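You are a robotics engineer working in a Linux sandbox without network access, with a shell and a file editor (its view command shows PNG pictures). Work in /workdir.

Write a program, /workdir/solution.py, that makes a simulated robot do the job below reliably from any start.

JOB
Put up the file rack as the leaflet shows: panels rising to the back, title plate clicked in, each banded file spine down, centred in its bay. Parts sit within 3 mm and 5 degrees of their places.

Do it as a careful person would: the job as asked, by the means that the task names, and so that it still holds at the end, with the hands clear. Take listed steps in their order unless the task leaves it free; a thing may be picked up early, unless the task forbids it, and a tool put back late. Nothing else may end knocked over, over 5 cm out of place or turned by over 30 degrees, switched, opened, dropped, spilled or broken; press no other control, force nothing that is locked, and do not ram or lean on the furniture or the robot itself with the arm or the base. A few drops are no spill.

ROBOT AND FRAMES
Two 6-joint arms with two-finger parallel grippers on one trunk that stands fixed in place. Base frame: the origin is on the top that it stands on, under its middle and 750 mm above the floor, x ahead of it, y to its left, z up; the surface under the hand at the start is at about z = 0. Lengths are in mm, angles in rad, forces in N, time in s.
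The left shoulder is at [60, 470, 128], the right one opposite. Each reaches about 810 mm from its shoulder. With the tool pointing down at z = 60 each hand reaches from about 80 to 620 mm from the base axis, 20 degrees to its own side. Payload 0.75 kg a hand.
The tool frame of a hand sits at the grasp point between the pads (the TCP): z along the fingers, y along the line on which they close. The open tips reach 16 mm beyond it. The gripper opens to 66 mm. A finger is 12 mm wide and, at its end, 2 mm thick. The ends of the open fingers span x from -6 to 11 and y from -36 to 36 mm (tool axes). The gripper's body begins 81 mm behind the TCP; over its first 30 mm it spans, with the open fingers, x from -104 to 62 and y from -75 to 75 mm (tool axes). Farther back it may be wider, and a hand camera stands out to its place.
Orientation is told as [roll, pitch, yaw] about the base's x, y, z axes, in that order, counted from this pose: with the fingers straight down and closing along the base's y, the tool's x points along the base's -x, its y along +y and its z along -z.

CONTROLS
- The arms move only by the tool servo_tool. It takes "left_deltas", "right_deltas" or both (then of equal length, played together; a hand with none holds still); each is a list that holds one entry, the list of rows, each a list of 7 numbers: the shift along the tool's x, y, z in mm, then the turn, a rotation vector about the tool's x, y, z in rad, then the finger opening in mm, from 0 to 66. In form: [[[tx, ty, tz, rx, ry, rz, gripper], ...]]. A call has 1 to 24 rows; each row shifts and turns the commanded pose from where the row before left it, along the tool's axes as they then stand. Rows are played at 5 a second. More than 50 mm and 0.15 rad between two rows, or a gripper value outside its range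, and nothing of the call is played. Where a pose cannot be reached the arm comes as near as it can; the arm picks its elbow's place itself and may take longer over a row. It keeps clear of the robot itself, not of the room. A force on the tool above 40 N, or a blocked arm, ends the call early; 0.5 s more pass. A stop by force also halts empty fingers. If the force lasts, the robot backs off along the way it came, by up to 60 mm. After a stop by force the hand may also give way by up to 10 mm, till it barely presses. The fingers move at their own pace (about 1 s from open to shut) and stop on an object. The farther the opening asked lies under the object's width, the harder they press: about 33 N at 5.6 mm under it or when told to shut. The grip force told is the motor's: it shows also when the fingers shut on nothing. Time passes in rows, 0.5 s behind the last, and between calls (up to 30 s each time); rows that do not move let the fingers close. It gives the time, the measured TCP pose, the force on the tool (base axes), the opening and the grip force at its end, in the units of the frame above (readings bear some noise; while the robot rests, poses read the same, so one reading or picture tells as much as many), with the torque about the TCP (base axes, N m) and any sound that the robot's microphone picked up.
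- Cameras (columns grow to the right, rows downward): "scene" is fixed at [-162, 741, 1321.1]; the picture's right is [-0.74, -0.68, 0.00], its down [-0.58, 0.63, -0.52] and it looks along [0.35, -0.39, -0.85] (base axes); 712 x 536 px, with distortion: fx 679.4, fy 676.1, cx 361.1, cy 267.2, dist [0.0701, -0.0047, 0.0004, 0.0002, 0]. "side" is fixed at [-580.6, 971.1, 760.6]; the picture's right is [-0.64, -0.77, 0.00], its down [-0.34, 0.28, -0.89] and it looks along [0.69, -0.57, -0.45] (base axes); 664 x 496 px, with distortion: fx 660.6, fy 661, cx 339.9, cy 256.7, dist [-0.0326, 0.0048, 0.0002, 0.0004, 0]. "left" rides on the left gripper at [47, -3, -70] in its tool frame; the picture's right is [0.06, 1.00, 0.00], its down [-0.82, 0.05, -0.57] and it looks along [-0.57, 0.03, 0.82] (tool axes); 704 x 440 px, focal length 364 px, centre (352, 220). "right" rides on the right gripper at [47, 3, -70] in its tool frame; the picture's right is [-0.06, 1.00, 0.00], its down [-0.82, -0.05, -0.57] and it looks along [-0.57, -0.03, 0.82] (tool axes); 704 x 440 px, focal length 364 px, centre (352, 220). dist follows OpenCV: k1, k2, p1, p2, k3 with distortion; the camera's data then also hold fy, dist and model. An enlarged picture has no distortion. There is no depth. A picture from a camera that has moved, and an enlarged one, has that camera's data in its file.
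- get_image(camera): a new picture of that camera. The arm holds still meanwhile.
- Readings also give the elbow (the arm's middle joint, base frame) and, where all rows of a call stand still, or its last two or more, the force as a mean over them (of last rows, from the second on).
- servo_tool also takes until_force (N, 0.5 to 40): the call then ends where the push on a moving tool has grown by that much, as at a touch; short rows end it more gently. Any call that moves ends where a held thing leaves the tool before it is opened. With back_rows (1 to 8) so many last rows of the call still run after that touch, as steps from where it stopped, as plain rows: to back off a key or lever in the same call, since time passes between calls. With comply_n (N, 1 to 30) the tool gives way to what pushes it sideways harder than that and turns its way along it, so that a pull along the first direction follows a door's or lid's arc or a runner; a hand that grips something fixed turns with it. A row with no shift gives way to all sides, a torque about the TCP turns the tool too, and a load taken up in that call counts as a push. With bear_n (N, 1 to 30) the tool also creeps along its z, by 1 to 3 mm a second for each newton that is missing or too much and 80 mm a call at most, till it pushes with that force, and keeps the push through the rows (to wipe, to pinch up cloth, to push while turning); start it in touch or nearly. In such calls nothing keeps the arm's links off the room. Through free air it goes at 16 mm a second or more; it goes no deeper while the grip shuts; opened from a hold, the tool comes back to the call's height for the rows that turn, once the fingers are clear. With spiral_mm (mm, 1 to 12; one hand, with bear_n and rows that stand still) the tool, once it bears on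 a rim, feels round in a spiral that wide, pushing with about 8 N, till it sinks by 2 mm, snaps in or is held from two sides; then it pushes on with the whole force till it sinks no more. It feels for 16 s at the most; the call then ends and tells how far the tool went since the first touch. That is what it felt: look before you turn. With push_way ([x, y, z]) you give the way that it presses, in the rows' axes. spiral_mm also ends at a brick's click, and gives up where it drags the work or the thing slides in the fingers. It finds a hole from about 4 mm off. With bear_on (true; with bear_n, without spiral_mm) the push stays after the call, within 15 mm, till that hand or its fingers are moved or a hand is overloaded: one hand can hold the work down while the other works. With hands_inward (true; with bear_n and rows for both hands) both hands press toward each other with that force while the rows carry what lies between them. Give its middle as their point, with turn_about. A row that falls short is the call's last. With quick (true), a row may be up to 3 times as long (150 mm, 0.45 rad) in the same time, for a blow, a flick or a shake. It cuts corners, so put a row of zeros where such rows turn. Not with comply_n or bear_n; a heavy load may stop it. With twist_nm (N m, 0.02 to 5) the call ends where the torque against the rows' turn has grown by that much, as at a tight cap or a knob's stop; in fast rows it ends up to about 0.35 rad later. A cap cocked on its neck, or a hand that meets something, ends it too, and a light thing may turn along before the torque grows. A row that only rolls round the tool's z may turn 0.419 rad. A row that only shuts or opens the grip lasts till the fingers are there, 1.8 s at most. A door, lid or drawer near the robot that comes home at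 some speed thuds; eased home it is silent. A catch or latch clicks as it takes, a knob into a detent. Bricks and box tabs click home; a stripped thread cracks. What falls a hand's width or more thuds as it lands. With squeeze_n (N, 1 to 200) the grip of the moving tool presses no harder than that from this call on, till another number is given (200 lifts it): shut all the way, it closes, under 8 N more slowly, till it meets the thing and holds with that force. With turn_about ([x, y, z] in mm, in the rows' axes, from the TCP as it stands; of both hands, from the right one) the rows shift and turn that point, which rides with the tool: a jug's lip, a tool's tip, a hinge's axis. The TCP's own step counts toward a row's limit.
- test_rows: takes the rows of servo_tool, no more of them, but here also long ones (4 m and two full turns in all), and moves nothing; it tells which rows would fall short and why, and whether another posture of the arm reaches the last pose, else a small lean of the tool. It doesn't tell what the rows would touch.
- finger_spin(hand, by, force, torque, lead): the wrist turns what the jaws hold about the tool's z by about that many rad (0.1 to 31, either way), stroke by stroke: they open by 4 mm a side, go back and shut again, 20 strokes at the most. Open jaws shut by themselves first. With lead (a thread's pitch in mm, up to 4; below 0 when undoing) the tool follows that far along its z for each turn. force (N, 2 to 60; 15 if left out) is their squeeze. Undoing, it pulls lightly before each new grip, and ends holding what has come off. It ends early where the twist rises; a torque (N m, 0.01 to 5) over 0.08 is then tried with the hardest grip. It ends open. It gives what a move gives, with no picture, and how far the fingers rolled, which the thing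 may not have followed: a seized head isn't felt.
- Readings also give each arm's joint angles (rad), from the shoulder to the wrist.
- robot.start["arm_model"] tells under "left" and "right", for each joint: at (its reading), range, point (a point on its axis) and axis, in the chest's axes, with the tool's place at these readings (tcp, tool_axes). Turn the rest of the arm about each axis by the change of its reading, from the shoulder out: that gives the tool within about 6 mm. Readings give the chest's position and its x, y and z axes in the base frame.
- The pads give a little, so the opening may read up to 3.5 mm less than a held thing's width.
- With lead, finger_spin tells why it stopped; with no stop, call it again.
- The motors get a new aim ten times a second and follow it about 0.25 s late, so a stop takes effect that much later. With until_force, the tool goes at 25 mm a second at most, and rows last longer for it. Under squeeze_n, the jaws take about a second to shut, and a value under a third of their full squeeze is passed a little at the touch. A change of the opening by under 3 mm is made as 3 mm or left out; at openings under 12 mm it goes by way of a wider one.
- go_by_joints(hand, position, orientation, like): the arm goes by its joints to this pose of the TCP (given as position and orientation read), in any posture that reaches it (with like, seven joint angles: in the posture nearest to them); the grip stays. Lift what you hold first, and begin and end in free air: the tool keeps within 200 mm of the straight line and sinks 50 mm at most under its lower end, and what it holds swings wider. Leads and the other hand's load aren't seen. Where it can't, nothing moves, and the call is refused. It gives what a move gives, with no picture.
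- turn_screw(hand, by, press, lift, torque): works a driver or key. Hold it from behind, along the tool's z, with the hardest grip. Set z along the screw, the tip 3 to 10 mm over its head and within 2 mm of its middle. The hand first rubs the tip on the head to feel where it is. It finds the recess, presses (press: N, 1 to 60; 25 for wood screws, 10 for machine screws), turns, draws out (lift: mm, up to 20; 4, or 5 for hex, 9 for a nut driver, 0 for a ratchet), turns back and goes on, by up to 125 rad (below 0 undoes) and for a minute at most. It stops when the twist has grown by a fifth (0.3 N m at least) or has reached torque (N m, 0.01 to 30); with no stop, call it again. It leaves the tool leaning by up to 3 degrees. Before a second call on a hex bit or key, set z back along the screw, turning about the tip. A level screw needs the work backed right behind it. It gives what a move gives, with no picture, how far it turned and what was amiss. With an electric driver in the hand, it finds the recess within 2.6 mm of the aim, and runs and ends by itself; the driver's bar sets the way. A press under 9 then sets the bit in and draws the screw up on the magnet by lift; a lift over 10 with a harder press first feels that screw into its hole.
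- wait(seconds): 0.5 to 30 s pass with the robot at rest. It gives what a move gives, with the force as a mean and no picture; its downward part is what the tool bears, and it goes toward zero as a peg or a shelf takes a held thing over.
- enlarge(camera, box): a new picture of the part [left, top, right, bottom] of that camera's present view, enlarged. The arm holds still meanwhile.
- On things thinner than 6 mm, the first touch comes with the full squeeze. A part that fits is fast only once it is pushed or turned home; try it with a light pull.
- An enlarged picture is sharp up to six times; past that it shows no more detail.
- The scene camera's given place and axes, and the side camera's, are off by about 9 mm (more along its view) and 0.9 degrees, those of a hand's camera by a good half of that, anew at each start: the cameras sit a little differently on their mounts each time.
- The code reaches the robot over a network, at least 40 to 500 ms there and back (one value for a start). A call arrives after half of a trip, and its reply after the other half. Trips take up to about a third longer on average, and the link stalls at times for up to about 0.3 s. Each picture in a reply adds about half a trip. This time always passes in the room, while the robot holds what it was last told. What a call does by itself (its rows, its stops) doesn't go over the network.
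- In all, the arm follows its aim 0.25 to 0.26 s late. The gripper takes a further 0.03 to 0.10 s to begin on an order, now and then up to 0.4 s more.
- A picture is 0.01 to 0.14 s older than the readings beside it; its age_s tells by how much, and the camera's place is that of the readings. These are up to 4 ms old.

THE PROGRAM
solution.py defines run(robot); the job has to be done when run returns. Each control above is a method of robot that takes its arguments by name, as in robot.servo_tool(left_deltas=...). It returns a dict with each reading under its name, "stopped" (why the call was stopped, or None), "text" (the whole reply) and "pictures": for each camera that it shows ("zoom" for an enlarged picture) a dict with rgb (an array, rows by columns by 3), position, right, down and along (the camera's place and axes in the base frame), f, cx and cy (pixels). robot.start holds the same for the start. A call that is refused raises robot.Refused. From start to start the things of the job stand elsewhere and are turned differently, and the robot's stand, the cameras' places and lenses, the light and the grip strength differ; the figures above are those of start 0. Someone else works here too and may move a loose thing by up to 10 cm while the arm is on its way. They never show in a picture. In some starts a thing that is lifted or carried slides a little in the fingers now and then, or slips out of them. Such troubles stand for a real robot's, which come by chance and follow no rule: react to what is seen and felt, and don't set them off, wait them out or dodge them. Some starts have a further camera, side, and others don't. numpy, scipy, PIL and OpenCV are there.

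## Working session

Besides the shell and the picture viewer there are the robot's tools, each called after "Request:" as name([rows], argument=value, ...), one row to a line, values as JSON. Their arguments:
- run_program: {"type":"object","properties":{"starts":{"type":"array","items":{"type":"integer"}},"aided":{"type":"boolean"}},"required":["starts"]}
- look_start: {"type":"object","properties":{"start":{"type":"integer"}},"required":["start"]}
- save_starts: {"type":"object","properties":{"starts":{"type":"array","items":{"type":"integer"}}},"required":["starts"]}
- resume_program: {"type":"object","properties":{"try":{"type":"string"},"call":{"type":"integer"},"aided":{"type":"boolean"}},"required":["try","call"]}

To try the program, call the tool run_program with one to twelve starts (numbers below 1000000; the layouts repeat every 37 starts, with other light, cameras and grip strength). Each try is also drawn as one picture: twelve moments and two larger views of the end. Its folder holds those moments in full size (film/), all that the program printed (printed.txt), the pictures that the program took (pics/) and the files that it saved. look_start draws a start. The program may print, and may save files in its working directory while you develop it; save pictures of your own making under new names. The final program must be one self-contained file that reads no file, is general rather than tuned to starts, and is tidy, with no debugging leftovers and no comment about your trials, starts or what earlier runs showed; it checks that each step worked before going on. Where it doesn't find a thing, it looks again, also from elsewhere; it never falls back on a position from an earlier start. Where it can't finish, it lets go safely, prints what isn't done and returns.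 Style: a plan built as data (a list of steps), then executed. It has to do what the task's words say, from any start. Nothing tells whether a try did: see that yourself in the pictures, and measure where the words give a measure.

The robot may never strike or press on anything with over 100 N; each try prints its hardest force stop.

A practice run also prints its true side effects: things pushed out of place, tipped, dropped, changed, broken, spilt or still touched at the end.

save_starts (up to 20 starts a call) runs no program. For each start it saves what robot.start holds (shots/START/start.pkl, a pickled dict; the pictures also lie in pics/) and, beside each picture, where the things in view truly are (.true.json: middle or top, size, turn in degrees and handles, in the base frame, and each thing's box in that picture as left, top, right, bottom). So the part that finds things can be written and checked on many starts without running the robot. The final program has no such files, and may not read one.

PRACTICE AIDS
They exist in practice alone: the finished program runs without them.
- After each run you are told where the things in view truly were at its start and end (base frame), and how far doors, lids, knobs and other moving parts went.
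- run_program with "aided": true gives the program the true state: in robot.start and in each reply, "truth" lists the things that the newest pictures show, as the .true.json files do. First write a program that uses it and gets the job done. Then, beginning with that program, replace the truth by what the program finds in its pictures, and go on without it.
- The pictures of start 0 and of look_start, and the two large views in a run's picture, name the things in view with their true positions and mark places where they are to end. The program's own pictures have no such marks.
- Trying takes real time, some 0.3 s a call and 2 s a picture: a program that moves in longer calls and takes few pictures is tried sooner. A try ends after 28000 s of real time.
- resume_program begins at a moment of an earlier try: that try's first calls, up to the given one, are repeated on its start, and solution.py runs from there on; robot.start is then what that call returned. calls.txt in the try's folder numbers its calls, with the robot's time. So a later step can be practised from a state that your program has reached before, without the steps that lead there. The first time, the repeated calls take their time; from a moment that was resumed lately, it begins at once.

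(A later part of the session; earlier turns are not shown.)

Request:
run_program(starts=[1001,1005,1009,1013,1017,1021,1025,1029,1033,1037], aided=false)

```text
start 1001: the program ran to its end; ended at 1583 s after 798 calls; force stops 0; side effects: none; picture: runs/053_start1001/film.png
truly, at the start (base frame, mm): slotted rack base middle [320.0, 210.0, 14.0], turned -90.0 degrees; lowest rack panel middle [345.0, 486.0, 50.0], turned -90.0 degrees; low rack panel middle [345.0, 618.0, 60.0], turned -90.0 degrees; medium rack panel middle [345.0, 442.0, 70.0], turned -90.0 degrees; tall rack panel middle [345.0, 574.0, 80.0], turned -90.0 degrees; tallest rack panel middle [345.0, 536.0, 90.0], turned -90.0 degrees; blue banded file middle [381.0, -107.0, 126.0], turned -86.0 degrees; orange banded file middle [374.0, 1.0, 126.0], turned -86.0 degrees; purple banded file middle [385.0, -161.0, 126.0], turned -86.0 degrees; yellow banded file middle [378.0, -53.0, 126.0], turned -86.0 degrees; title plate middle [220.0, 530.0, 25.0], turned -90.0 degrees; dusting cloth middle [333.0, -418.0, 83.0], its own corners [[461.0, -401.0, 75.0], [450.0, -387.0, 80.0], [452.0, -384.0, 86.0], [452.0, -410.0, 91.0]], 27% lying open; black-spined folder cover middle [411.0, -442.0, 63.0], turned to -0.0 degrees (shut 0.0, open 182.0); sky-blue folder cover middle [433.0, -441.0, 71.0], turned to -0.0 degrees (shut 0.0, open 182.0); video adapter box flap middle [319.0, -672.0, 118.0], turned to 0.0 degrees (shut 0.0, open 165.0); sky-blue folder middle [439.0, -428.0, 68.0], turned -98.0 degrees
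truly, at the end (base frame, mm): slotted rack base middle [321.0, 231.0, 14.0], turned -91.0 degrees; lowest rack panel middle [261.0, 231.0, 53.0], turned 179.0 degrees; low rack panel middle [301.0, 231.0, 63.0], turned 179.0 degrees; medium rack panel middle [341.0, 230.0, 73.0], turned 180.0 degrees; tall rack panel middle [381.0, 230.0, 83.0], turned 179.0 degrees; tallest rack panel middle [421.0, 230.0, 93.0], turned 179.0 degrees; blue banded file middle [281.0, 232.0, 146.0], turned -1.0 degrees; orange banded file middle [320.0, 231.0, 146.0], turned -1.0 degrees; purple banded file middle [361.0, 230.0, 146.0], turned -1.0 degrees; yellow banded file middle [401.0, 229.0, 146.0], turned -1.0 degrees; title plate middle [217.0, 232.0, 33.0], turned -91.0 degrees; dusting cloth middle [333.0, -418.0, 83.0], its own corners [[461.0, -401.0, 75.0], [450.0, -387.0, 80.0], [452.0, -384.0, 86.0], [452.0, -410.0, 91.0]], 27% lying open; black-spined folder cover middle [411.0, -442.0, 63.0], turned to -0.0 degrees (shut 0.0, open 182.0); sky-blue folder cover middle [433.0, -441.0, 71.0], turned to -0.0 degrees (shut 0.0, open 182.0); sky-blue folder middle [439.0, -428.0, 68.0], turned -98.0 degrees; black-spined folder middle [416.0, -429.0, 54.0], turned -98.0 degrees
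truly, parts that move: black-spined folder cover turns from 0 (shut) to 182 (open) degrees: -0 at the start, -0 to -0 on the way, -0 at the end; sky-blue folder cover turns from 0 (shut) to 182 (open) degrees: -0 at the start, -0 to -0 on the way, -0 at the end; video adapter box flap turns from 0 (shut) to 165 (open) degrees: 0 at the start, 0 to 0 on the way, 0 at the end; stationery drawer slides from 0 (shut) to 270 (open) mm: 0 at the start, 0 to 0 on the way, 0 at the end
The rack is put up.

start 1005: the program ran to its end; ended at 1150 s after 591 calls; force stops 0; side effects: none; picture: runs/053_start1005/film.png
truly, at the start (base frame, mm): slotted rack base middle [320.0, 10.0, 14.0], turned -90.0 degrees; lowest rack panel middle [345.0, 286.0, 50.0], turned -90.0 degrees; low rack panel middle [345.0, 418.0, 60.0], turned -90.0 degrees; medium rack panel middle [345.0, 242.0, 70.0], turned -90.0 degrees; tall rack panel middle [345.0, 374.0, 80.0], turned -90.0 degrees; tallest rack panel middle [345.0, 336.0, 90.0], turned -90.0 degrees; blue banded file middle [397.0, -303.0, 126.0], turned -101.0 degrees; orange banded file middle [417.0, -197.0, 126.0], turned -101.0 degrees; purple banded file middle [387.0, -356.0, 126.0], turned -101.0 degrees; yellow banded file middle [407.0, -250.0, 126.0], turned -101.0 degrees; title plate middle [220.0, 330.0, 25.0], turned -90.0 degrees; panel holder middle [315.0, 330.0, 10.0], turned -90.0 degrees; file rack leaflet middle [554.0, 280.0, 133.0], turned -90.0 degrees; folder stand middle [402.0, -276.0, 25.0], turned -101.0 degrees; document envelope middle [694.0, -34.0, 186.0], turned -88.0 degrees; document envelope middle [718.0, -33.0, 181.0], turned -88.0 degrees
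truly, at the end (base frame, mm): slotted rack base middle [317.0, 50.0, 14.0], turned -91.0 degrees; lowest rack panel middle [257.0, 50.0, 53.0], turned 179.0 degrees; low rack panel middle [298.0, 49.0, 63.0], turned 179.0 degrees; medium rack panel middle [338.0, 49.0, 73.0], turned 179.0 degrees; tall rack panel middle [378.0, 48.0, 83.0], turned 179.0 degrees; tallest rack panel middle [417.0, 47.0, 93.0], turned 179.0 degrees; blue banded file middle [277.0, 51.0, 146.0], turned -1.0 degrees; orange banded file middle [319.0, 49.0, 146.0], turned -1.0 degrees; purple banded file middle [358.0, 50.0, 146.0], turned -1.0 degrees; yellow banded file middle [397.0, 48.0, 146.0], turned -1.0 degrees; title plate middle [214.0, 51.0, 33.0], turned -91.0 degrees; dusting cloth middle [333.0, -618.0, 83.0], its own corners [[461.0, -602.0, 75.0], [450.0, -587.0, 80.0], [452.0, -584.0, 86.0], [451.0, -610.0, 91.0]], 27% lying open; panel holder middle [312.0, 330.0, 10.0], turned -90.0 degrees; folder stand middle [402.0, -276.0, 25.0], turned -101.0 degrees; index card middle [360.0, 570.0, 1.0], turned -87.0 degrees; black-spined folder middle [416.0, -629.0, 54.0], turned -98.0 degrees
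truly, parts that move: black-spined folder cover turns from 0 (shut) to 182 (open) degrees: -0 at the start, -0 to -0 on the way, -0 at the end; stationery drawer slides from 0 (shut) to 270 (open) mm: 0 at the start, 0 to 0 on the way, 0 at the end
The rack is put up.

start 1009: the program ran to its end; ended at 1283 s after 656 calls; force stops 0; side effects: none; picture: runs/053_start1009/film.png
truly, at the start (base frame, mm): slotted rack base middle [321.0, 205.0, 14.0], turned -90.0 degrees; lowest rack panel middle [345.0, 486.0, 50.0], turned -90.0 degrees; low rack panel middle [345.0, 618.0, 60.0], turned -90.0 degrees; medium rack panel middle [345.0, 442.0, 70.0], turned -90.0 degrees; tall rack panel middle [345.0, 574.0, 80.0], turned -90.0 degrees; tallest rack panel middle [345.0, 536.0, 90.0], turned -90.0 degrees; blue banded file middle [374.0, -165.0, 126.0], turned -81.0 degrees; orange banded file middle [358.0, -58.0, 126.0], turned -81.0 degrees; purple banded file middle [382.0, -219.0, 126.0], turned -81.0 degrees; yellow banded file middle [366.0, -112.0, 126.0], turned -81.0 degrees; title plate middle [220.0, 530.0, 25.0], turned -90.0 degrees; dusting cloth middle [333.0, -418.0, 83.0], its own corners [[461.0, -401.0, 75.0], [450.0, -387.0, 80.0], [452.0, -384.0, 86.0], [452.0, -410.0, 91.0]], 27% lying open; black-spined folder cover middle [411.0, -442.0, 63.0], turned to -0.0 degrees (shut 0.0, open 182.0); sky-blue folder cover middle [433.0, -441.0, 71.0], turned to -0.0 degrees (shut 0.0, open 182.0); video adapter box flap middle [319.0, -672.0, 118.0], turned to 0.0 degrees (shut 0.0, open 165.0); sky-blue folder middle [439.0, -428.0, 68.0], turned -98.0 degrees
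truly, at the end (base frame, mm): slotted rack base middle [321.0, 205.0, 14.0], turned -90.0 degrees; lowest rack panel middle [261.0, 205.0, 53.0], turned -180.0 degrees; low rack panel middle [301.0, 205.0, 63.0], turned -180.0 degrees; medium rack panel middle [341.0, 205.0, 73.0], turned -180.0 degrees; tall rack panel middle [382.0, 205.0, 83.0], turned -180.0 degrees; tallest rack panel middle [421.0, 205.0, 93.0], turned -180.0 degrees; blue banded file middle [282.0, 204.0, 146.0], turned 0.0 degrees; orange banded file middle [322.0, 205.0, 146.0], turned 0.0 degrees; purple banded file middle [360.0, 206.0, 146.0], turned 0.0 degrees; yellow banded file middle [401.0, 204.0, 146.0], turned 0.0 degrees; title plate middle [217.0, 205.0, 33.0], turned -90.0 degrees; dusting cloth middle [333.0, -418.0, 83.0], its own corners [[461.0, -401.0, 75.0], [450.0, -387.0, 80.0], [452.0, -384.0, 86.0], [452.0, -410.0, 91.0]], 27% lying open; black-spined folder cover middle [411.0, -442.0, 63.0], turned to -0.0 degrees (shut 0.0, open 182.0); sky-blue folder cover middle [433.0, -441.0, 71.0], turned to -0.0 degrees (shut 0.0, open 182.0); black-spined folder middle [416.0, -429.0, 54.0], turned -98.0 degrees; sky-blue folder middle [439.0, -428.0, 68.0], turned -98.0 degrees
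truly, parts that move: black-spined folder cover turns from 0 (shut) to 182 (open) degrees: -0 at the start, -0 to -0 on the way, -0 at the end; sky-blue folder cover turns from 0 (shut) to 182 (open) degrees: -0 at the start, -0 to -0 on the way, -0 at the end; video adapter box flap turns from 0 (shut) to 165 (open) degrees: 0 at the start, 0 to 0 on the way, 0 at the end; stationery drawer slides from 0 (shut) to 270 (open) mm: 0 at the start, 0 to 0 on the way, 0 at the end
The rack is put up.

start 1013: the program ran to its end; ended at 1336 s after 671 calls; force stops 0; side effects: none; picture: runs/053_start1013/film.png
truly, at the start (base frame, mm): slotted rack base middle [320.0, 10.0, 14.0], turned -90.0 degrees; lowest rack panel middle [345.0, 286.0, 50.0], turned -90.0 degrees; low rack panel middle [345.0, 418.0, 60.0], turned -90.0 degrees; medium rack panel middle [345.0, 242.0, 70.0], turned -90.0 degrees; tall rack panel middle [345.0, 374.0, 80.0], turned -90.0 degrees; tallest rack panel middle [345.0, 336.0, 90.0], turned -90.0 degrees; blue banded file middle [374.0, -328.0, 126.0], turned -101.0 degrees; orange banded file middle [395.0, -222.0, 126.0], turned -101.0 degrees; purple banded file middle [363.0, -381.0, 126.0], turned -101.0 degrees; yellow banded file middle [384.0, -275.0, 126.0], turned -101.0 degrees; title plate middle [220.0, 330.0, 25.0], turned -90.0 degrees; file rack leaflet middle [554.0, 280.0, 133.0], turned -90.0 degrees; panel holder middle [315.0, 330.0, 10.0], turned -90.0 degrees; folder stand middle [379.0, -301.0, 25.0], turned -101.0 degrees; document envelope middle [694.0, -34.0, 186.0], turned -88.0 degrees; rubber stamp middle [460.0, 580.0, 39.0], turned -85.0 degrees
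truly, at the end (base frame, mm): slotted rack base middle [317.0, 31.0, 14.0], turned -90.0 degrees; lowest rack panel middle [257.0, 32.0, 53.0], turned -180.0 degrees; low rack panel middle [297.0, 31.0, 63.0], turned -180.0 degrees; medium rack panel middle [337.0, 31.0, 73.0], turned -180.0 degrees; tall rack panel middle [377.0, 31.0, 83.0], turned -180.0 degrees; tallest rack panel middle [417.0, 31.0, 93.0], turned -180.0 degrees; blue banded file middle [277.0, 32.0, 146.0], turned 0.0 degrees; orange banded file middle [318.0, 31.0, 146.0], turned 0.0 degrees; purple banded file middle [356.0, 31.0, 146.0], turned 0.0 degrees; yellow banded file middle [397.0, 31.0, 146.0], turned 0.0 degrees; title plate middle [213.0, 31.0, 33.0], turned -90.0 degrees; dusting cloth middle [333.0, -618.0, 83.0], its own corners [[461.0, -602.0, 75.0], [450.0, -587.0, 80.0], [452.0, -584.0, 86.0], [451.0, -610.0, 91.0]], 27% lying open; panel holder middle [315.0, 330.0, 10.0], turned -90.0 degrees; folder stand middle [379.0, -301.0, 25.0], turned -101.0 degrees; black-spined folder middle [416.0, -629.0, 54.0], turned -98.0 degrees; sky-blue folder middle [439.0, -629.0, 68.0], turned -98.0 degrees
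truly, parts that move: black-spined folder cover turns from 0 (shut) to 182 (open) degrees: -0 at the start, -0 to -0 on the way, -0 at the end; sky-blue folder cover turns from 0 (shut) to 182 (open) degrees: -0 at the start, -0 to -0 on the way, -0 at the end
The rack is put up.

start 1017: the program ran to its end; ended at 1371 s after 638 calls; force stops 0; side effects: none; picture: runs/053_start1017/film.png
truly, at the start (base frame, mm): slotted rack base middle [320.0, 10.0, 14.0], turned -90.0 degrees; lowest rack panel middle [345.0, 286.0, 50.0], turned -90.0 degrees; low rack panel middle [345.0, 418.0, 60.0], turned -90.0 degrees; medium rack panel middle [345.0, 242.0, 70.0], turned -90.0 degrees; tall rack panel middle [345.0, 374.0, 80.0], turned -90.0 degrees; tallest rack panel middle [345.0, 336.0, 90.0], turned -90.0 degrees; blue banded file middle [338.0, -299.0, 126.0], turned -90.0 degrees; orange banded file middle [338.0, -191.0, 126.0], turned -90.0 degrees; purple banded file middle [338.0, -353.0, 126.0], turned -90.0 degrees; yellow banded file middle [338.0, -245.0, 126.0], turned -90.0 degrees; title plate middle [220.0, 330.0, 25.0], turned -90.0 degrees; panel holder middle [315.0, 330.0, 10.0], turned -90.0 degrees; file rack leaflet middle [554.0, 280.0, 133.0], turned -90.0 degrees; folder stand middle [338.0, -272.0, 25.0], turned -90.0 degrees; index card middle [360.0, 570.0, 1.0], turned -87.0 degrees; rubber stamp middle [460.0, 580.0, 39.0], turned -85.0 degrees
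truly, at the end (base frame, mm): slotted rack base middle [319.0, 39.0, 14.0], turned -90.0 degrees; lowest rack panel middle [259.0, 39.0, 53.0], turned 180.0 degrees; low rack panel middle [299.0, 39.0, 63.0], turned 180.0 degrees; medium rack panel middle [341.0, 40.0, 73.0], turned 180.0 degrees; tall rack panel middle [379.0, 39.0, 83.0], turned 179.0 degrees; tallest rack panel middle [419.0, 38.0, 93.0], turned 180.0 degrees; blue banded file middle [279.0, 39.0, 146.0], turned 0.0 degrees; orange banded file middle [319.0, 39.0, 146.0], turned 0.0 degrees; purple banded file middle [359.0, 40.0, 146.0], turned -1.0 degrees; yellow banded file middle [398.0, 39.0, 146.0], turned 0.0 degrees; title plate middle [215.0, 40.0, 33.0], turned -91.0 degrees; dusting cloth middle [333.0, -618.0, 83.0], its own corners [[461.0, -602.0, 75.0], [450.0, -587.0, 80.0], [452.0, -584.0, 86.0], [451.0, -610.0, 91.0]], 27% lying open; panel holder middle [315.0, 330.0, 10.0], turned -90.0 degrees; folder stand middle [338.0, -272.0, 25.0], turned -90.0 degrees; black-spined folder middle [416.0, -629.0, 54.0], turned -98.0 degrees; sky-blue folder middle [439.0, -629.0, 68.0], turned -98.0 degrees
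truly, parts that move: black-spined folder cover turns from 0 (shut) to 182 (open) degrees: -0 at the start, -0 to -0 on the way, -0 at the end; stationery drawer slides from 0 (shut) to 270 (open) mm: 0 at the start, 0 to 0 on the way, 0 at the end
The rack is put up.

start 1021: the simulator could not run this start; take another

start 1025: the program ran to its end; ended at 1312 s after 639 calls; force stops 0; side effects: none; picture: runs/053_start1025/film.png
truly, at the start (base frame, mm): slotted rack base middle [320.0, 10.0, 14.0], turned -90.0 degrees; lowest rack panel middle [345.0, 286.0, 50.0], turned -90.0 degrees; low rack panel middle [345.0, 418.0, 60.0], turned -90.0 degrees; medium rack panel middle [345.0, 242.0, 70.0], turned -90.0 degrees; tall rack panel middle [345.0, 374.0, 80.0], turned -90.0 degrees; tallest rack panel middle [345.0, 336.0, 90.0], turned -90.0 degrees; blue banded file middle [348.0, -342.0, 126.0], turned -112.0 degrees; orange banded file middle [388.0, -241.0, 126.0], turned -112.0 degrees; purple banded file middle [328.0, -392.0, 126.0], turned -112.0 degrees; yellow banded file middle [368.0, -291.0, 126.0], turned -112.0 degrees; title plate middle [220.0, 330.0, 25.0], turned -90.0 degrees; panel holder middle [315.0, 330.0, 10.0], turned -90.0 degrees; folder stand middle [358.0, -316.0, 25.0], turned -112.0 degrees; file rack leaflet middle [556.0, 265.0, 133.0], turned -91.0 degrees; document envelope middle [694.0, -34.0, 186.0], turned -88.0 degrees; document envelope middle [718.0, -33.0, 181.0], turned -88.0 degrees
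truly, at the end (base frame, mm): slotted rack base middle [318.0, 34.0, 14.0], turned -90.0 degrees; lowest rack panel middle [258.0, 34.0, 53.0], turned 180.0 degrees; low rack panel middle [298.0, 34.0, 63.0], turned 180.0 degrees; medium rack panel middle [338.0, 34.0, 73.0], turned 180.0 degrees; tall rack panel middle [378.0, 34.0, 83.0], turned 180.0 degrees; tallest rack panel middle [418.0, 33.0, 93.0], turned 180.0 degrees; blue banded file middle [278.0, 34.0, 146.0], turned 0.0 degrees; orange banded file middle [318.0, 34.0, 146.0], turned 0.0 degrees; purple banded file middle [358.0, 34.0, 146.0], turned 0.0 degrees; yellow banded file middle [398.0, 32.0, 146.0], turned 0.0 degrees; title plate middle [214.0, 35.0, 33.0], turned -91.0 degrees; dusting cloth middle [333.0, -618.0, 83.0], its own corners [[461.0, -602.0, 75.0], [450.0, -587.0, 80.0], [452.0, -584.0, 86.0], [451.0, -610.0, 91.0]], 27% lying open; folder stand middle [358.0, -317.0, 25.0], turned -112.0 degrees; panel holder middle [315.0, 330.0, 10.0], turned -90.0 degrees; black-spined folder middle [416.0, -629.0, 54.0], turned -98.0 degrees; sky-blue folder middle [439.0, -629.0, 68.0], turned -98.0 degrees
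truly, parts that move: black-spined folder cover turns from 0 (shut) to 182 (open) degrees: -0 at the start, -0 to -0 on the way, -0 at the end; stationery drawer slides from 0 (shut) to 270 (open) mm: 0 at the start, 0 to 0 on the way, 0 at the end
Could not fetch the purple file: the purple file is not where it was.
The rack is put up.

start 1029: the program ran to its end; ended at 388 s after 186 calls; force stops 0; side effects: none; picture: runs/053_start1029/film.png
truly, at the start (base frame, mm): slotted rack base middle [320.0, 210.0, 14.0], turned -90.0 degrees; lowest rack panel middle [345.0, 486.0, 50.0], turned -90.0 degrees; low rack panel middle [345.0, 618.0, 60.0], turned -90.0 degrees; medium rack panel middle [345.0, 442.0, 70.0], turned -90.0 degrees; tall rack panel middle [345.0, 574.0, 80.0], turned -90.0 degrees; tallest rack panel middle [345.0, 536.0, 90.0], turned -90.0 degrees; blue banded file middle [384.0, -110.0, 126.0], turned -73.0 degrees; orange banded file middle [353.0, -6.0, 126.0], turned -73.0 degrees; purple banded file middle [400.0, -161.0, 126.0], turned -73.0 degrees; yellow banded file middle [369.0, -58.0, 126.0], turned -73.0 degrees; title plate middle [220.0, 530.0, 25.0], turned -90.0 degrees; dusting cloth middle [333.0, -418.0, 83.0], its own corners [[461.0, -401.0, 75.0], [450.0, -387.0, 80.0], [452.0, -384.0, 86.0], [452.0, -410.0, 91.0]], 27% lying open; black-spined folder cover middle [411.0, -442.0, 63.0], turned to -0.0 degrees (shut 0.0, open 182.0); sky-blue folder cover middle [433.0, -441.0, 71.0], turned to -0.0 degrees (shut 0.0, open 182.0); video adapter box flap middle [319.0, -672.0, 118.0], turned to 0.0 degrees (shut 0.0, open 165.0); sky-blue folder middle [439.0, -428.0, 68.0], turned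 -98.0 degrees
truly, at the end (base frame, mm): slotted rack base middle [320.0, 241.0, 14.0], turned -91.0 degrees; lowest rack panel middle [344.0, 482.0, 50.0], turned -90.0 degrees; low rack panel middle [345.0, 619.0, 60.0], turned -90.0 degrees; medium rack panel middle [345.0, 436.0, 70.0], turned -90.0 degrees; tall rack panel middle [309.0, 540.0, 62.0], turned 92.0 degrees; tallest rack panel middle [419.0, 240.0, 93.0], turned 179.0 degrees; blue banded file middle [384.0, -110.0, 126.0], turned -73.0 degrees; orange banded file middle [353.0, -6.0, 126.0], turned -73.0 degrees; purple banded file middle [400.0, -161.0, 126.0], turned -73.0 degrees; yellow banded file middle [369.0, -58.0, 126.0], turned -73.0 degrees; title plate middle [220.0, 530.0, 25.0], turned -90.0 degrees; dusting cloth middle [333.0, -418.0, 83.0], its own corners [[461.0, -401.0, 75.0], [450.0, -387.0, 80.0], [452.0, -384.0, 86.0], [452.0, -410.0, 91.0]], 27% lying open; black-spined folder cover middle [411.0, -442.0, 63.0], turned to -0.0 degrees (shut 0.0, open 182.0); sky-blue folder cover middle [433.0, -441.0, 71.0], turned to -0.0 degrees (shut 0.0, open 182.0); black-spined folder middle [416.0, -429.0, 54.0], turned -98.0 degrees; sky-blue folder middle [439.0, -428.0, 68.0], turned -98.0 degrees
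truly, parts that move: black-spined folder cover turns from 0 (shut) to 182 (open) degrees: -0 at the start, -0 to -0 on the way, -0 at the end; sky-blue folder cover turns from 0 (shut) to 182 (open) degrees: -0 at the start, -0 to -0 on the way, -0 at the end; video adapter box flap turns from 0 (shut) to 165 (open) degrees: 0 at the start, 0 to 0 on the way, 0 at the end; stationery drawer slides from 0 (shut) to 270 (open) mm: 0 at the start, 0 to 0 on the way, 0 at the end
Could not put in the 150 mm panel: the left arm was stopped: stopped in row 12 (left hand): the held thing left the tool; the commanded pose is now the measured one.
Could not put in the 150 mm panel: the 150 mm panel is not to be found.
Could not put in the 150 mm panel: the 150 mm panel is not to be found.
Could not put in the 150 mm panel: the 150 mm panel is not to be found.
Not done: put in the 150 mm panel; put in the 130 mm panel; put in the 110 mm panel; put in the 90 mm panel; put in the title plate; click the title plate in; straighten the panels; fetch the yellow file; put in the yellow file; fetch the purple file; put in the purple file; fetch the orange file; put in the orange file; fetch the blue file; put in the blue file; see the files upright; clear the hands

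start 1033: the program ran to its end; ended at 1330 s after 629 calls; force stops 0; side effects: none; picture: runs/053_start1033/film.png
truly, at the start (base frame, mm): slotted rack base middle [318.0, 202.0, 14.0], turned -93.0 degrees; lowest rack panel middle [345.0, 486.0, 50.0], turned -90.0 degrees; low rack panel middle [345.0, 618.0, 60.0], turned -90.0 degrees; medium rack panel middle [345.0, 442.0, 70.0], turned -90.0 degrees; tall rack panel middle [345.0, 574.0, 80.0], turned -90.0 degrees; tallest rack panel middle [345.0, 536.0, 90.0], turned -90.0 degrees; blue banded file middle [381.0, -172.0, 126.0], turned -89.0 degrees; orange banded file middle [379.0, -64.0, 126.0], turned -89.0 degrees; purple banded file middle [382.0, -226.0, 126.0], turned -89.0 degrees; yellow banded file middle [380.0, -118.0, 126.0], turned -89.0 degrees; title plate middle [220.0, 530.0, 25.0], turned -90.0 degrees; dusting cloth middle [333.0, -418.0, 83.0], its own corners [[461.0, -401.0, 75.0], [450.0, -387.0, 80.0], [452.0, -384.0, 86.0], [452.0, -410.0, 91.0]], 27% lying open; black-spined folder cover middle [411.0, -442.0, 63.0], turned to -0.0 degrees (shut 0.0, open 182.0); sky-blue folder cover middle [433.0, -441.0, 71.0], turned to -0.0 degrees (shut 0.0, open 182.0); video adapter box flap middle [319.0, -672.0, 118.0], turned to 0.0 degrees (shut 0.0, open 165.0); sky-blue folder middle [439.0, -428.0, 68.0], turned -98.0 degrees
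truly, at the end (base frame, mm): slotted rack base middle [318.0, 202.0, 14.0], turned -93.0 degrees; lowest rack panel middle [258.0, 204.0, 53.0], turned 177.0 degrees; low rack panel middle [298.0, 203.0, 63.0], turned 177.0 degrees; medium rack panel middle [338.0, 201.0, 73.0], turned 177.0 degrees; tall rack panel middle [378.0, 200.0, 83.0], turned 177.0 degrees; tallest rack panel middle [418.0, 197.0, 93.0], turned 177.0 degrees; blue banded file middle [278.0, 204.0, 146.0], turned -2.0 degrees; orange banded file middle [318.0, 202.0, 146.0], turned -3.0 degrees; purple banded file middle [358.0, 201.0, 146.0], turned -3.0 degrees; yellow banded file middle [398.0, 198.0, 146.0], turned -3.0 degrees; title plate middle [214.0, 207.0, 33.0], turned -93.0 degrees; dusting cloth middle [333.0, -418.0, 83.0], its own corners [[461.0, -401.0, 75.0], [450.0, -387.0, 80.0], [452.0, -384.0, 86.0], [452.0, -410.0, 91.0]], 27% lying open; black-spined folder cover middle [411.0, -442.0, 63.0], turned to -0.0 degrees (shut 0.0, open 182.0); sky-blue folder cover middle [433.0, -441.0, 71.0], turned to -0.0 degrees (shut 0.0, open 182.0); sky-blue folder middle [439.0, -428.0, 68.0], turned -98.0 degrees; black-spined folder middle [416.0, -429.0, 54.0], turned -98.0 degrees
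truly, parts that move: black-spined folder cover turns from 0 (shut) to 182 (open) degrees: -0 at the start, -0 to -0 on the way, -0 at the end; sky-blue folder cover turns from 0 (shut) to 182 (open) degrees: -0 at the start, -0 to -0 on the way, -0 at the end; video adapter box flap turns from 0 (shut) to 165 (open) degrees: 0 at the start, 0 to 0 on the way, 0 at the end; stationery drawer slides from 0 (shut) to 270 (open) mm: 0 at the start, 0 to 0 on the way, 0 at the end
The rack is put up.

start 1037: the program ran to its end; ended at 1571 s after 648 calls; force stops 0; side effects: none; picture: runs/053_start1037/film.png
truly, at the start (base frame, mm): slotted rack base middle [320.0, 110.0, 14.0], turned -90.0 degrees; lowest rack panel middle [345.0, 386.0, 50.0], turned -90.0 degrees; low rack panel middle [345.0, 518.0, 60.0], turned -90.0 degrees; medium rack panel middle [345.0, 342.0, 70.0], turned -90.0 degrees; tall rack panel middle [345.0, 474.0, 80.0], turned -90.0 degrees; tallest rack panel middle [345.0, 436.0, 90.0], turned -90.0 degrees; blue banded file middle [351.0, -200.0, 126.0], turned -101.0 degrees; orange banded file middle [371.0, -94.0, 126.0], turned -101.0 degrees; purple banded file middle [341.0, -253.0, 126.0], turned -101.0 degrees; yellow banded file middle [361.0, -147.0, 126.0], turned -101.0 degrees; title plate middle [220.0, 430.0, 25.0], turned -90.0 degrees; dusting cloth middle [333.0, -518.0, 83.0], its own corners [[461.0, -501.0, 75.0], [450.0, -487.0, 80.0], [452.0, -484.0, 86.0], [452.0, -510.0, 91.0]], 27% lying open; black-spined folder cover middle [411.0, -542.0, 63.0], turned to -0.0 degrees (shut 0.0, open 182.0); panel holder middle [315.0, 430.0, 10.0], turned -90.0 degrees; sky-blue folder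 cover middle [433.0, -541.0, 71.0], turned to -0.0 degrees (shut 0.0, open 182.0); sky-blue folder middle [439.0, -528.0, 68.0], turned -98.0 degrees
truly, at the end (base frame, mm): slotted rack base middle [318.0, 151.0, 14.0], turned -91.0 degrees; lowest rack panel middle [258.0, 151.0, 53.0], turned 179.0 degrees; low rack panel middle [298.0, 151.0, 63.0], turned 179.0 degrees; medium rack panel middle [338.0, 150.0, 73.0], turned 179.0 degrees; tall rack panel middle [378.0, 150.0, 83.0], turned 179.0 degrees; tallest rack panel middle [419.0, 150.0, 93.0], turned 179.0 degrees; blue banded file middle [279.0, 151.0, 146.0], turned -1.0 degrees; orange banded file middle [319.0, 152.0, 146.0], turned -1.0 degrees; purple banded file middle [358.0, 151.0, 146.0], turned -1.0 degrees; yellow banded file middle [399.0, 149.0, 146.0], turned -1.0 degrees; title plate middle [214.0, 152.0, 33.0], turned -91.0 degrees; dusting cloth middle [333.0, -518.0, 83.0], its own corners [[461.0, -501.0, 75.0], [450.0, -487.0, 80.0], [452.0, -484.0, 86.0], [452.0, -510.0, 91.0]], 27% lying open; panel holder middle [316.0, 430.0, 10.0], turned -90.0 degrees; black-spined folder cover middle [411.0, -542.0, 63.0], turned to -0.0 degrees (shut 0.0, open 182.0); black-spined folder middle [416.0, -529.0, 54.0], turned -98.0 degrees; sky-blue folder cover middle [433.0, -541.0, 71.0], turned to -0.0 degrees (shut 0.0, open 182.0)
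truly, parts that move: black-spined folder cover turns from 0 (shut) to 182 (open) degrees: -0 at the start, -0 to -0 on the way, -0 at the end; sky-blue folder cover turns from 0 (shut) to 182 (open) degrees: -0 at the start, -0 to -0 on the way, -0 at the end; stationery drawer slides from 0 (shut) to 270 (open) mm: 0 at the start, 0 to 0 on the way, 0 at the end
The rack is put up.
```

```bash
cd /workdir && ls runs | tail -12 && cmp solution.py final_a.py && tail -n 75 runs/053_start1029/calls.txt | head -30 && ls runs/053_start1029 runs/053_start1029/film && cat runs/053_start1029/printed.txt | cut -c1-200
```

```text
052_start258
052_start259
052_start260
053_start1001
053_start1005
053_start1009
053_start1013
053_start1017
053_start1025
053_start1029
053_start1033
053_start1037
112 242.1 s get_image
113 246.2 s servo_tool
114 247.3 s servo_tool
115 248.6 s servo_tool
116 251.2 s servo_tool
117 252.3 s servo_tool
118 256.1 s servo_tool
119 258.9 s servo_tool
120 261.2 s servo_tool
121 261.4 s get_image
122 264.4 s servo_tool
123 264.7 s get_image
124 265.9 s get_image
125 270.1 s servo_tool
126 270.4 s enlarge
127 270.7 s enlarge
128 274.9 s servo_tool
129 275.2 s enlarge
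130 275.5 s enlarge
131 280.6 s servo_tool
132 280.8 s get_image
133 284.4 s servo_tool
134 284.6 s get_image
135 289.5 s servo_tool
136 289.7 s get_image
137 293.0 s servo_tool
138 293.2 s get_image
139 295.2 s servo_tool
140 296.4 s servo_tool
141 299.7 s servo_tool
runs/053_start1029:
calls.txt
film
film.png
pics
printed.txt
solution.py

runs/053_start1029/film:
00_0s.png
01_22s.png
02_53s.png
03_76s.png
04_96s.png
05_129s.png
06_153s.png
07_195s.png
08_234s.png
09_275s.png
10_341s.png
11_388s.png
Could not put in the 150 mm panel: the left arm was stopped: stopped in row 12 (left hand): the held thing left the tool; the commanded pose is now the measured one.
Could not put in the 150 mm panel: the 150 mm panel is not to be found.
Could not put in the 150 mm panel: the 150 mm panel is not to be found.
Could not put in the 150 mm panel: the 150 mm panel is not to be found.
Not done: put in the 150 mm panel; put in the 130 mm panel; put in the 110 mm panel; put in the 90 mm panel; put in the title plate; click the title plate in; straighten the panels; fetch the yellow f
```

View /workdir/runs/053_start1029/film.png

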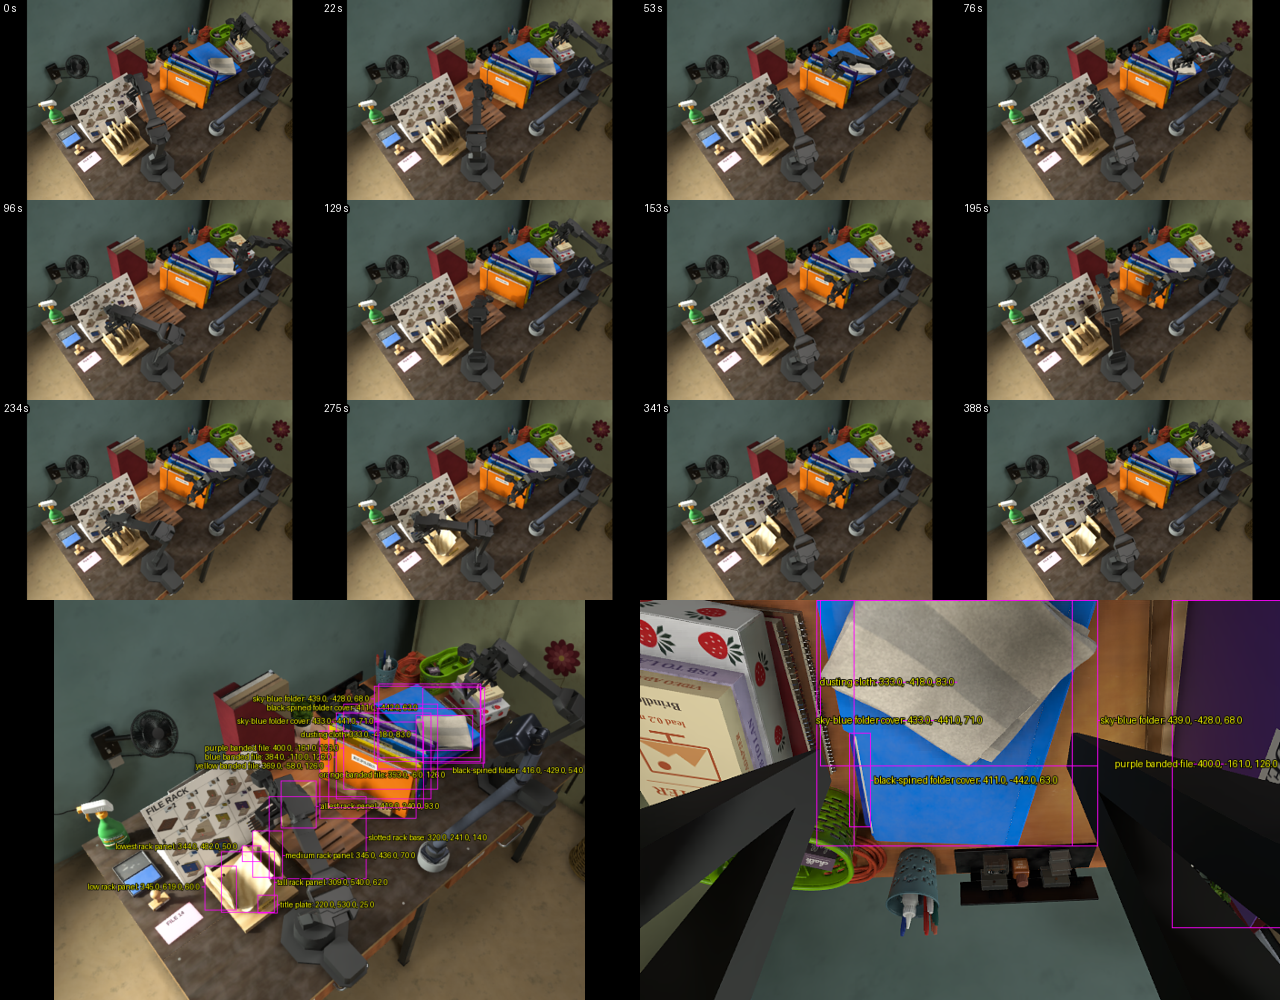

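Request:
run_program(starts=[1022], aided=false)

```text
start 1022: the program ran to its end; ended at 1292 s after 638 calls; force stops 0; side effects: none; picture: runs/054_start1022/film.png
truly, at the start (base frame, mm): slotted rack base middle [318.0, 160.0, 14.0], turned -90.0 degrees; lowest rack panel middle [345.0, 436.0, 50.0], turned -90.0 degrees; low rack panel middle [345.0, 568.0, 60.0], turned -90.0 degrees; medium rack panel middle [345.0, 392.0, 70.0], turned -90.0 degrees; tall rack panel middle [345.0, 524.0, 80.0], turned -90.0 degrees; tallest rack panel middle [345.0, 486.0, 90.0], turned -90.0 degrees; blue banded file middle [389.0, -186.0, 126.0], turned -111.0 degrees; orange banded file middle [427.0, -85.0, 126.0], turned -111.0 degrees; purple banded file middle [370.0, -237.0, 126.0], turned -111.0 degrees; yellow banded file middle [408.0, -136.0, 126.0], turned -111.0 degrees; title plate middle [220.0, 480.0, 25.0], turned -90.0 degrees; dusting cloth middle [333.0, -468.0, 83.0], its own corners [[461.0, -451.0, 75.0], [450.0, -437.0, 80.0], [452.0, -434.0, 86.0], [452.0, -460.0, 91.0]], 27% lying open; black-spined folder cover middle [411.0, -492.0, 63.0], turned to -0.0 degrees (shut 0.0, open 182.0); sky-blue folder cover middle [433.0, -491.0, 71.0], turned to -0.0 degrees (shut 0.0, open 182.0); sky-blue folder middle [439.0, -478.0, 68.0], turned -98.0 degrees; black-spined folder middle [416.0, -479.0, 54.0], turned -98.0 degrees
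truly, at the end (base frame, mm): slotted rack base middle [319.0, 204.0, 14.0], turned -91.0 degrees; lowest rack panel middle [260.0, 204.0, 53.0], turned 179.0 degrees; low rack panel middle [300.0, 204.0, 63.0], turned 179.0 degrees; medium rack panel middle [339.0, 203.0, 73.0], turned 179.0 degrees; tall rack panel middle [379.0, 202.0, 83.0], turned 179.0 degrees; tallest rack panel middle [419.0, 201.0, 93.0], turned 179.0 degrees; blue banded file middle [279.0, 204.0, 146.0], turned -1.0 degrees; orange banded file middle [319.0, 204.0, 146.0], turned -2.0 degrees; purple banded file middle [359.0, 203.0, 146.0], turned -2.0 degrees; yellow banded file middle [398.0, 201.0, 146.0], turned -1.0 degrees; title plate middle [215.0, 206.0, 33.0], turned -91.0 degrees; dusting cloth middle [333.0, -468.0, 83.0], its own corners [[461.0, -451.0, 75.0], [450.0, -437.0, 80.0], [452.0, -434.0, 86.0], [452.0, -460.0, 91.0]], 27% lying open; black-spined folder cover middle [411.0, -492.0, 63.0], turned to -0.0 degrees (shut 0.0, open 182.0); sky-blue folder cover middle [433.0, -491.0, 71.0], turned to -0.0 degrees (shut 0.0, open 182.0); black-spined folder middle [416.0, -479.0, 54.0], turned -98.0 degrees; sky-blue folder middle [439.0, -478.0, 68.0], turned -98.0 degrees
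truly, parts that move: black-spined folder cover turns from 0 (shut) to 182 (open) degrees: -0 at the start, -0 to -0 on the way, -0 at the end; sky-blue folder cover turns from 0 (shut) to 182 (open) degrees: -0 at the start, -0 to -0 on the way, -0 at the end; stationery drawer slides from 0 (shut) to 270 (open) mm: 0 at the start, 0 to 0 on the way, 0 at the end
Could not fetch the purple file: the purple file is not where it was.
The rack is put up.
```

```bash
cd /workdir && sed -n 96,118p runs/053_start1029/calls.txt | tr '\n' ';'; ls runs/053_start1029/pics | grep png | tr '\n' ' ' | cut -c1-1500
```

```text
96 212.1 s servo_tool;97 216.2 s servo_tool;98 216.4 s enlarge;99 216.8 s enlarge;100 221.1 s servo_tool;101 221.4 s enlarge;102 221.7 s enlarge;103 224.1 s servo_tool;104 229.5 s servo_tool;105 229.7 s get_image;106 231.8 s servo_tool;107 234.0 s servo_tool;108 235.3 s servo_tool;109 236.8 s servo_tool;110 239.2 s servo_tool;111 241.9 s servo_tool;112 242.1 s get_image;113 246.2 s servo_tool;114 247.3 s servo_tool;115 248.6 s servo_tool;116 251.2 s servo_tool;117 252.3 s servo_tool;118 256.1 s servo_tool;000_left.png 000_right.png 000_scene.png 000_side.png 003_left.png 006_left.png 009_left.png 011_left.png 015_left.png 018_left.png 022_right.png 025_right.png 028_right.png 031_right.png 033_right.png 037_right.png 040_right.png 042_right.png 045_right.png 047_right.png 050_left.png 052_left.png 055_left.png 057_left.png 060_left.png 062_left.png 069_left.png 084_right.png 088_left.png 097_right.png 104_zoom.png 105_zoom.png 107_zoom.png 108_zoom.png 123_zoom.png 124_zoom.png 127_zoom.png 128_zoom.png 131_left.png 139_right.png 150_left.png 152_left.png 153_right.png 155_zoom.png 156_zoom.png 158_zoom.png 160_zoom.png 162_left.png 164_left.png 166_left.png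 169_left.png 174_left.png 177_left.png 178_right.png 180_zoom.png 181_zoom.png 183_zoom.png 184_zoom.png 187_left.png 189_left.png 191_left.png 193_left.png 199_left.png 201_left.png 202_right.png 204_zoom.png 205_zoom.png 207_zoom.png 208_zoom.png 211_left.png 213_left.png 215_left.png 217_left.png 
```

```bash
cd /workdir && cmp solution.py runs/054_start1022/solution.py && cmp solution.py runs/053_start1001/solution.py && echo "same file as tried" && grep -n -i "DEV\|NOTE(\|pickle\|open(\|truth\|trial" solution.py | head; python - <<'E'
import numpy as np
# true end poses as told after each try: base (x, y, turn); panels low..tall, files blue..yellow, title (x, y)
R={1001:((321,231,-91),[(261,231),(301,231),(341,230),(381,230),(421,230),(281,232),(320,231),(361,230),(401,229),(217,232)]),
1005:((317,50,-91),[(257,50),(298,49),(338,49),(378,48),(417,47),(277,51),(319,49),(358,50),(397,48),(214,51)]),
1009:((321,205,-90),[(261,205),(301,205),(341,205),(382,205),(421,205),(282,204),(322,205),(360,206),(401,204),(217,205)]),
1013:((317,31,-90),[(257,32),(297,31),(337,31),(377,31),(417,31),(277,32),(318,31),(356,31),(397,31),(213,31)]),
1017:((319,39,-90),[(259,39),(299,39),(341,40),(379,39),(419,38),(279,39),(319,39),(359,40),(398,39),(215,40)]),
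1025:((318,34,-90),[(258,34),(298,34),(338,34),(378,34),(418,33),(278,34),(318,34),(358,34),(398,32),(214,35)]),
1033:((318,202,-93),[(258,204),(298,203),(338,201),(378,200),(418,197),(278,204),(318,202),(358,201),(398,198),(214,207)]),
1037:((318,151,-91),[(258,151),(298,151),(338,150),(378,150),(419,150),(279,151),(319,152),(358,151),(399,149),(214,152)]),
1022:((319,204,-91),[(260,204),(300,204),(339,203),(379,202),(419,201),(279,204),(319,204),(359,203),(398,201),(215,206)])}
G=np.array([-60,-20,20,60,100,-40,0,40,80,-104.3])
for s,((x,y,t),P) in R.items():
    a=np.radians(t+90); e=np.linalg.norm(np.array(P)-np.c_[x+G*np.cos(a),y+G*np.sin(a)],axis=1); print(s,'worst mm',e.max().round(1))
E
```

```text
same file as tried
1001 worst mm 1.0
1005 worst mm 2.2
1009 worst mm 1.4
1013 worst mm 1.0
1017 worst mm 2.2
1025 worst mm 2.0
1033 worst mm 1.1
1037 worst mm 1.4
1022 worst mm 1.9
```

View /workdir/runs/054_start1022/film.png

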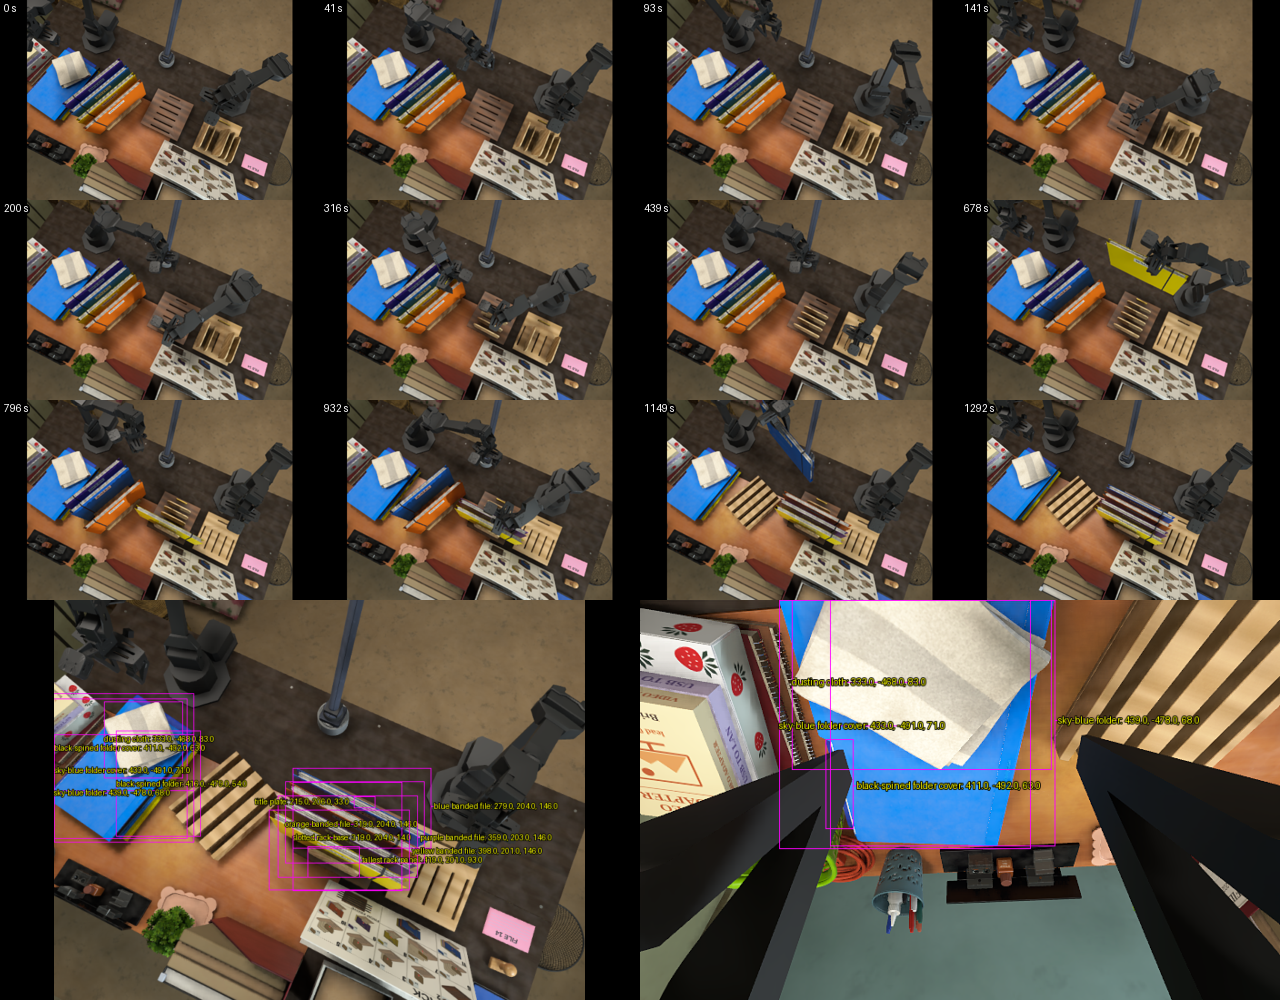

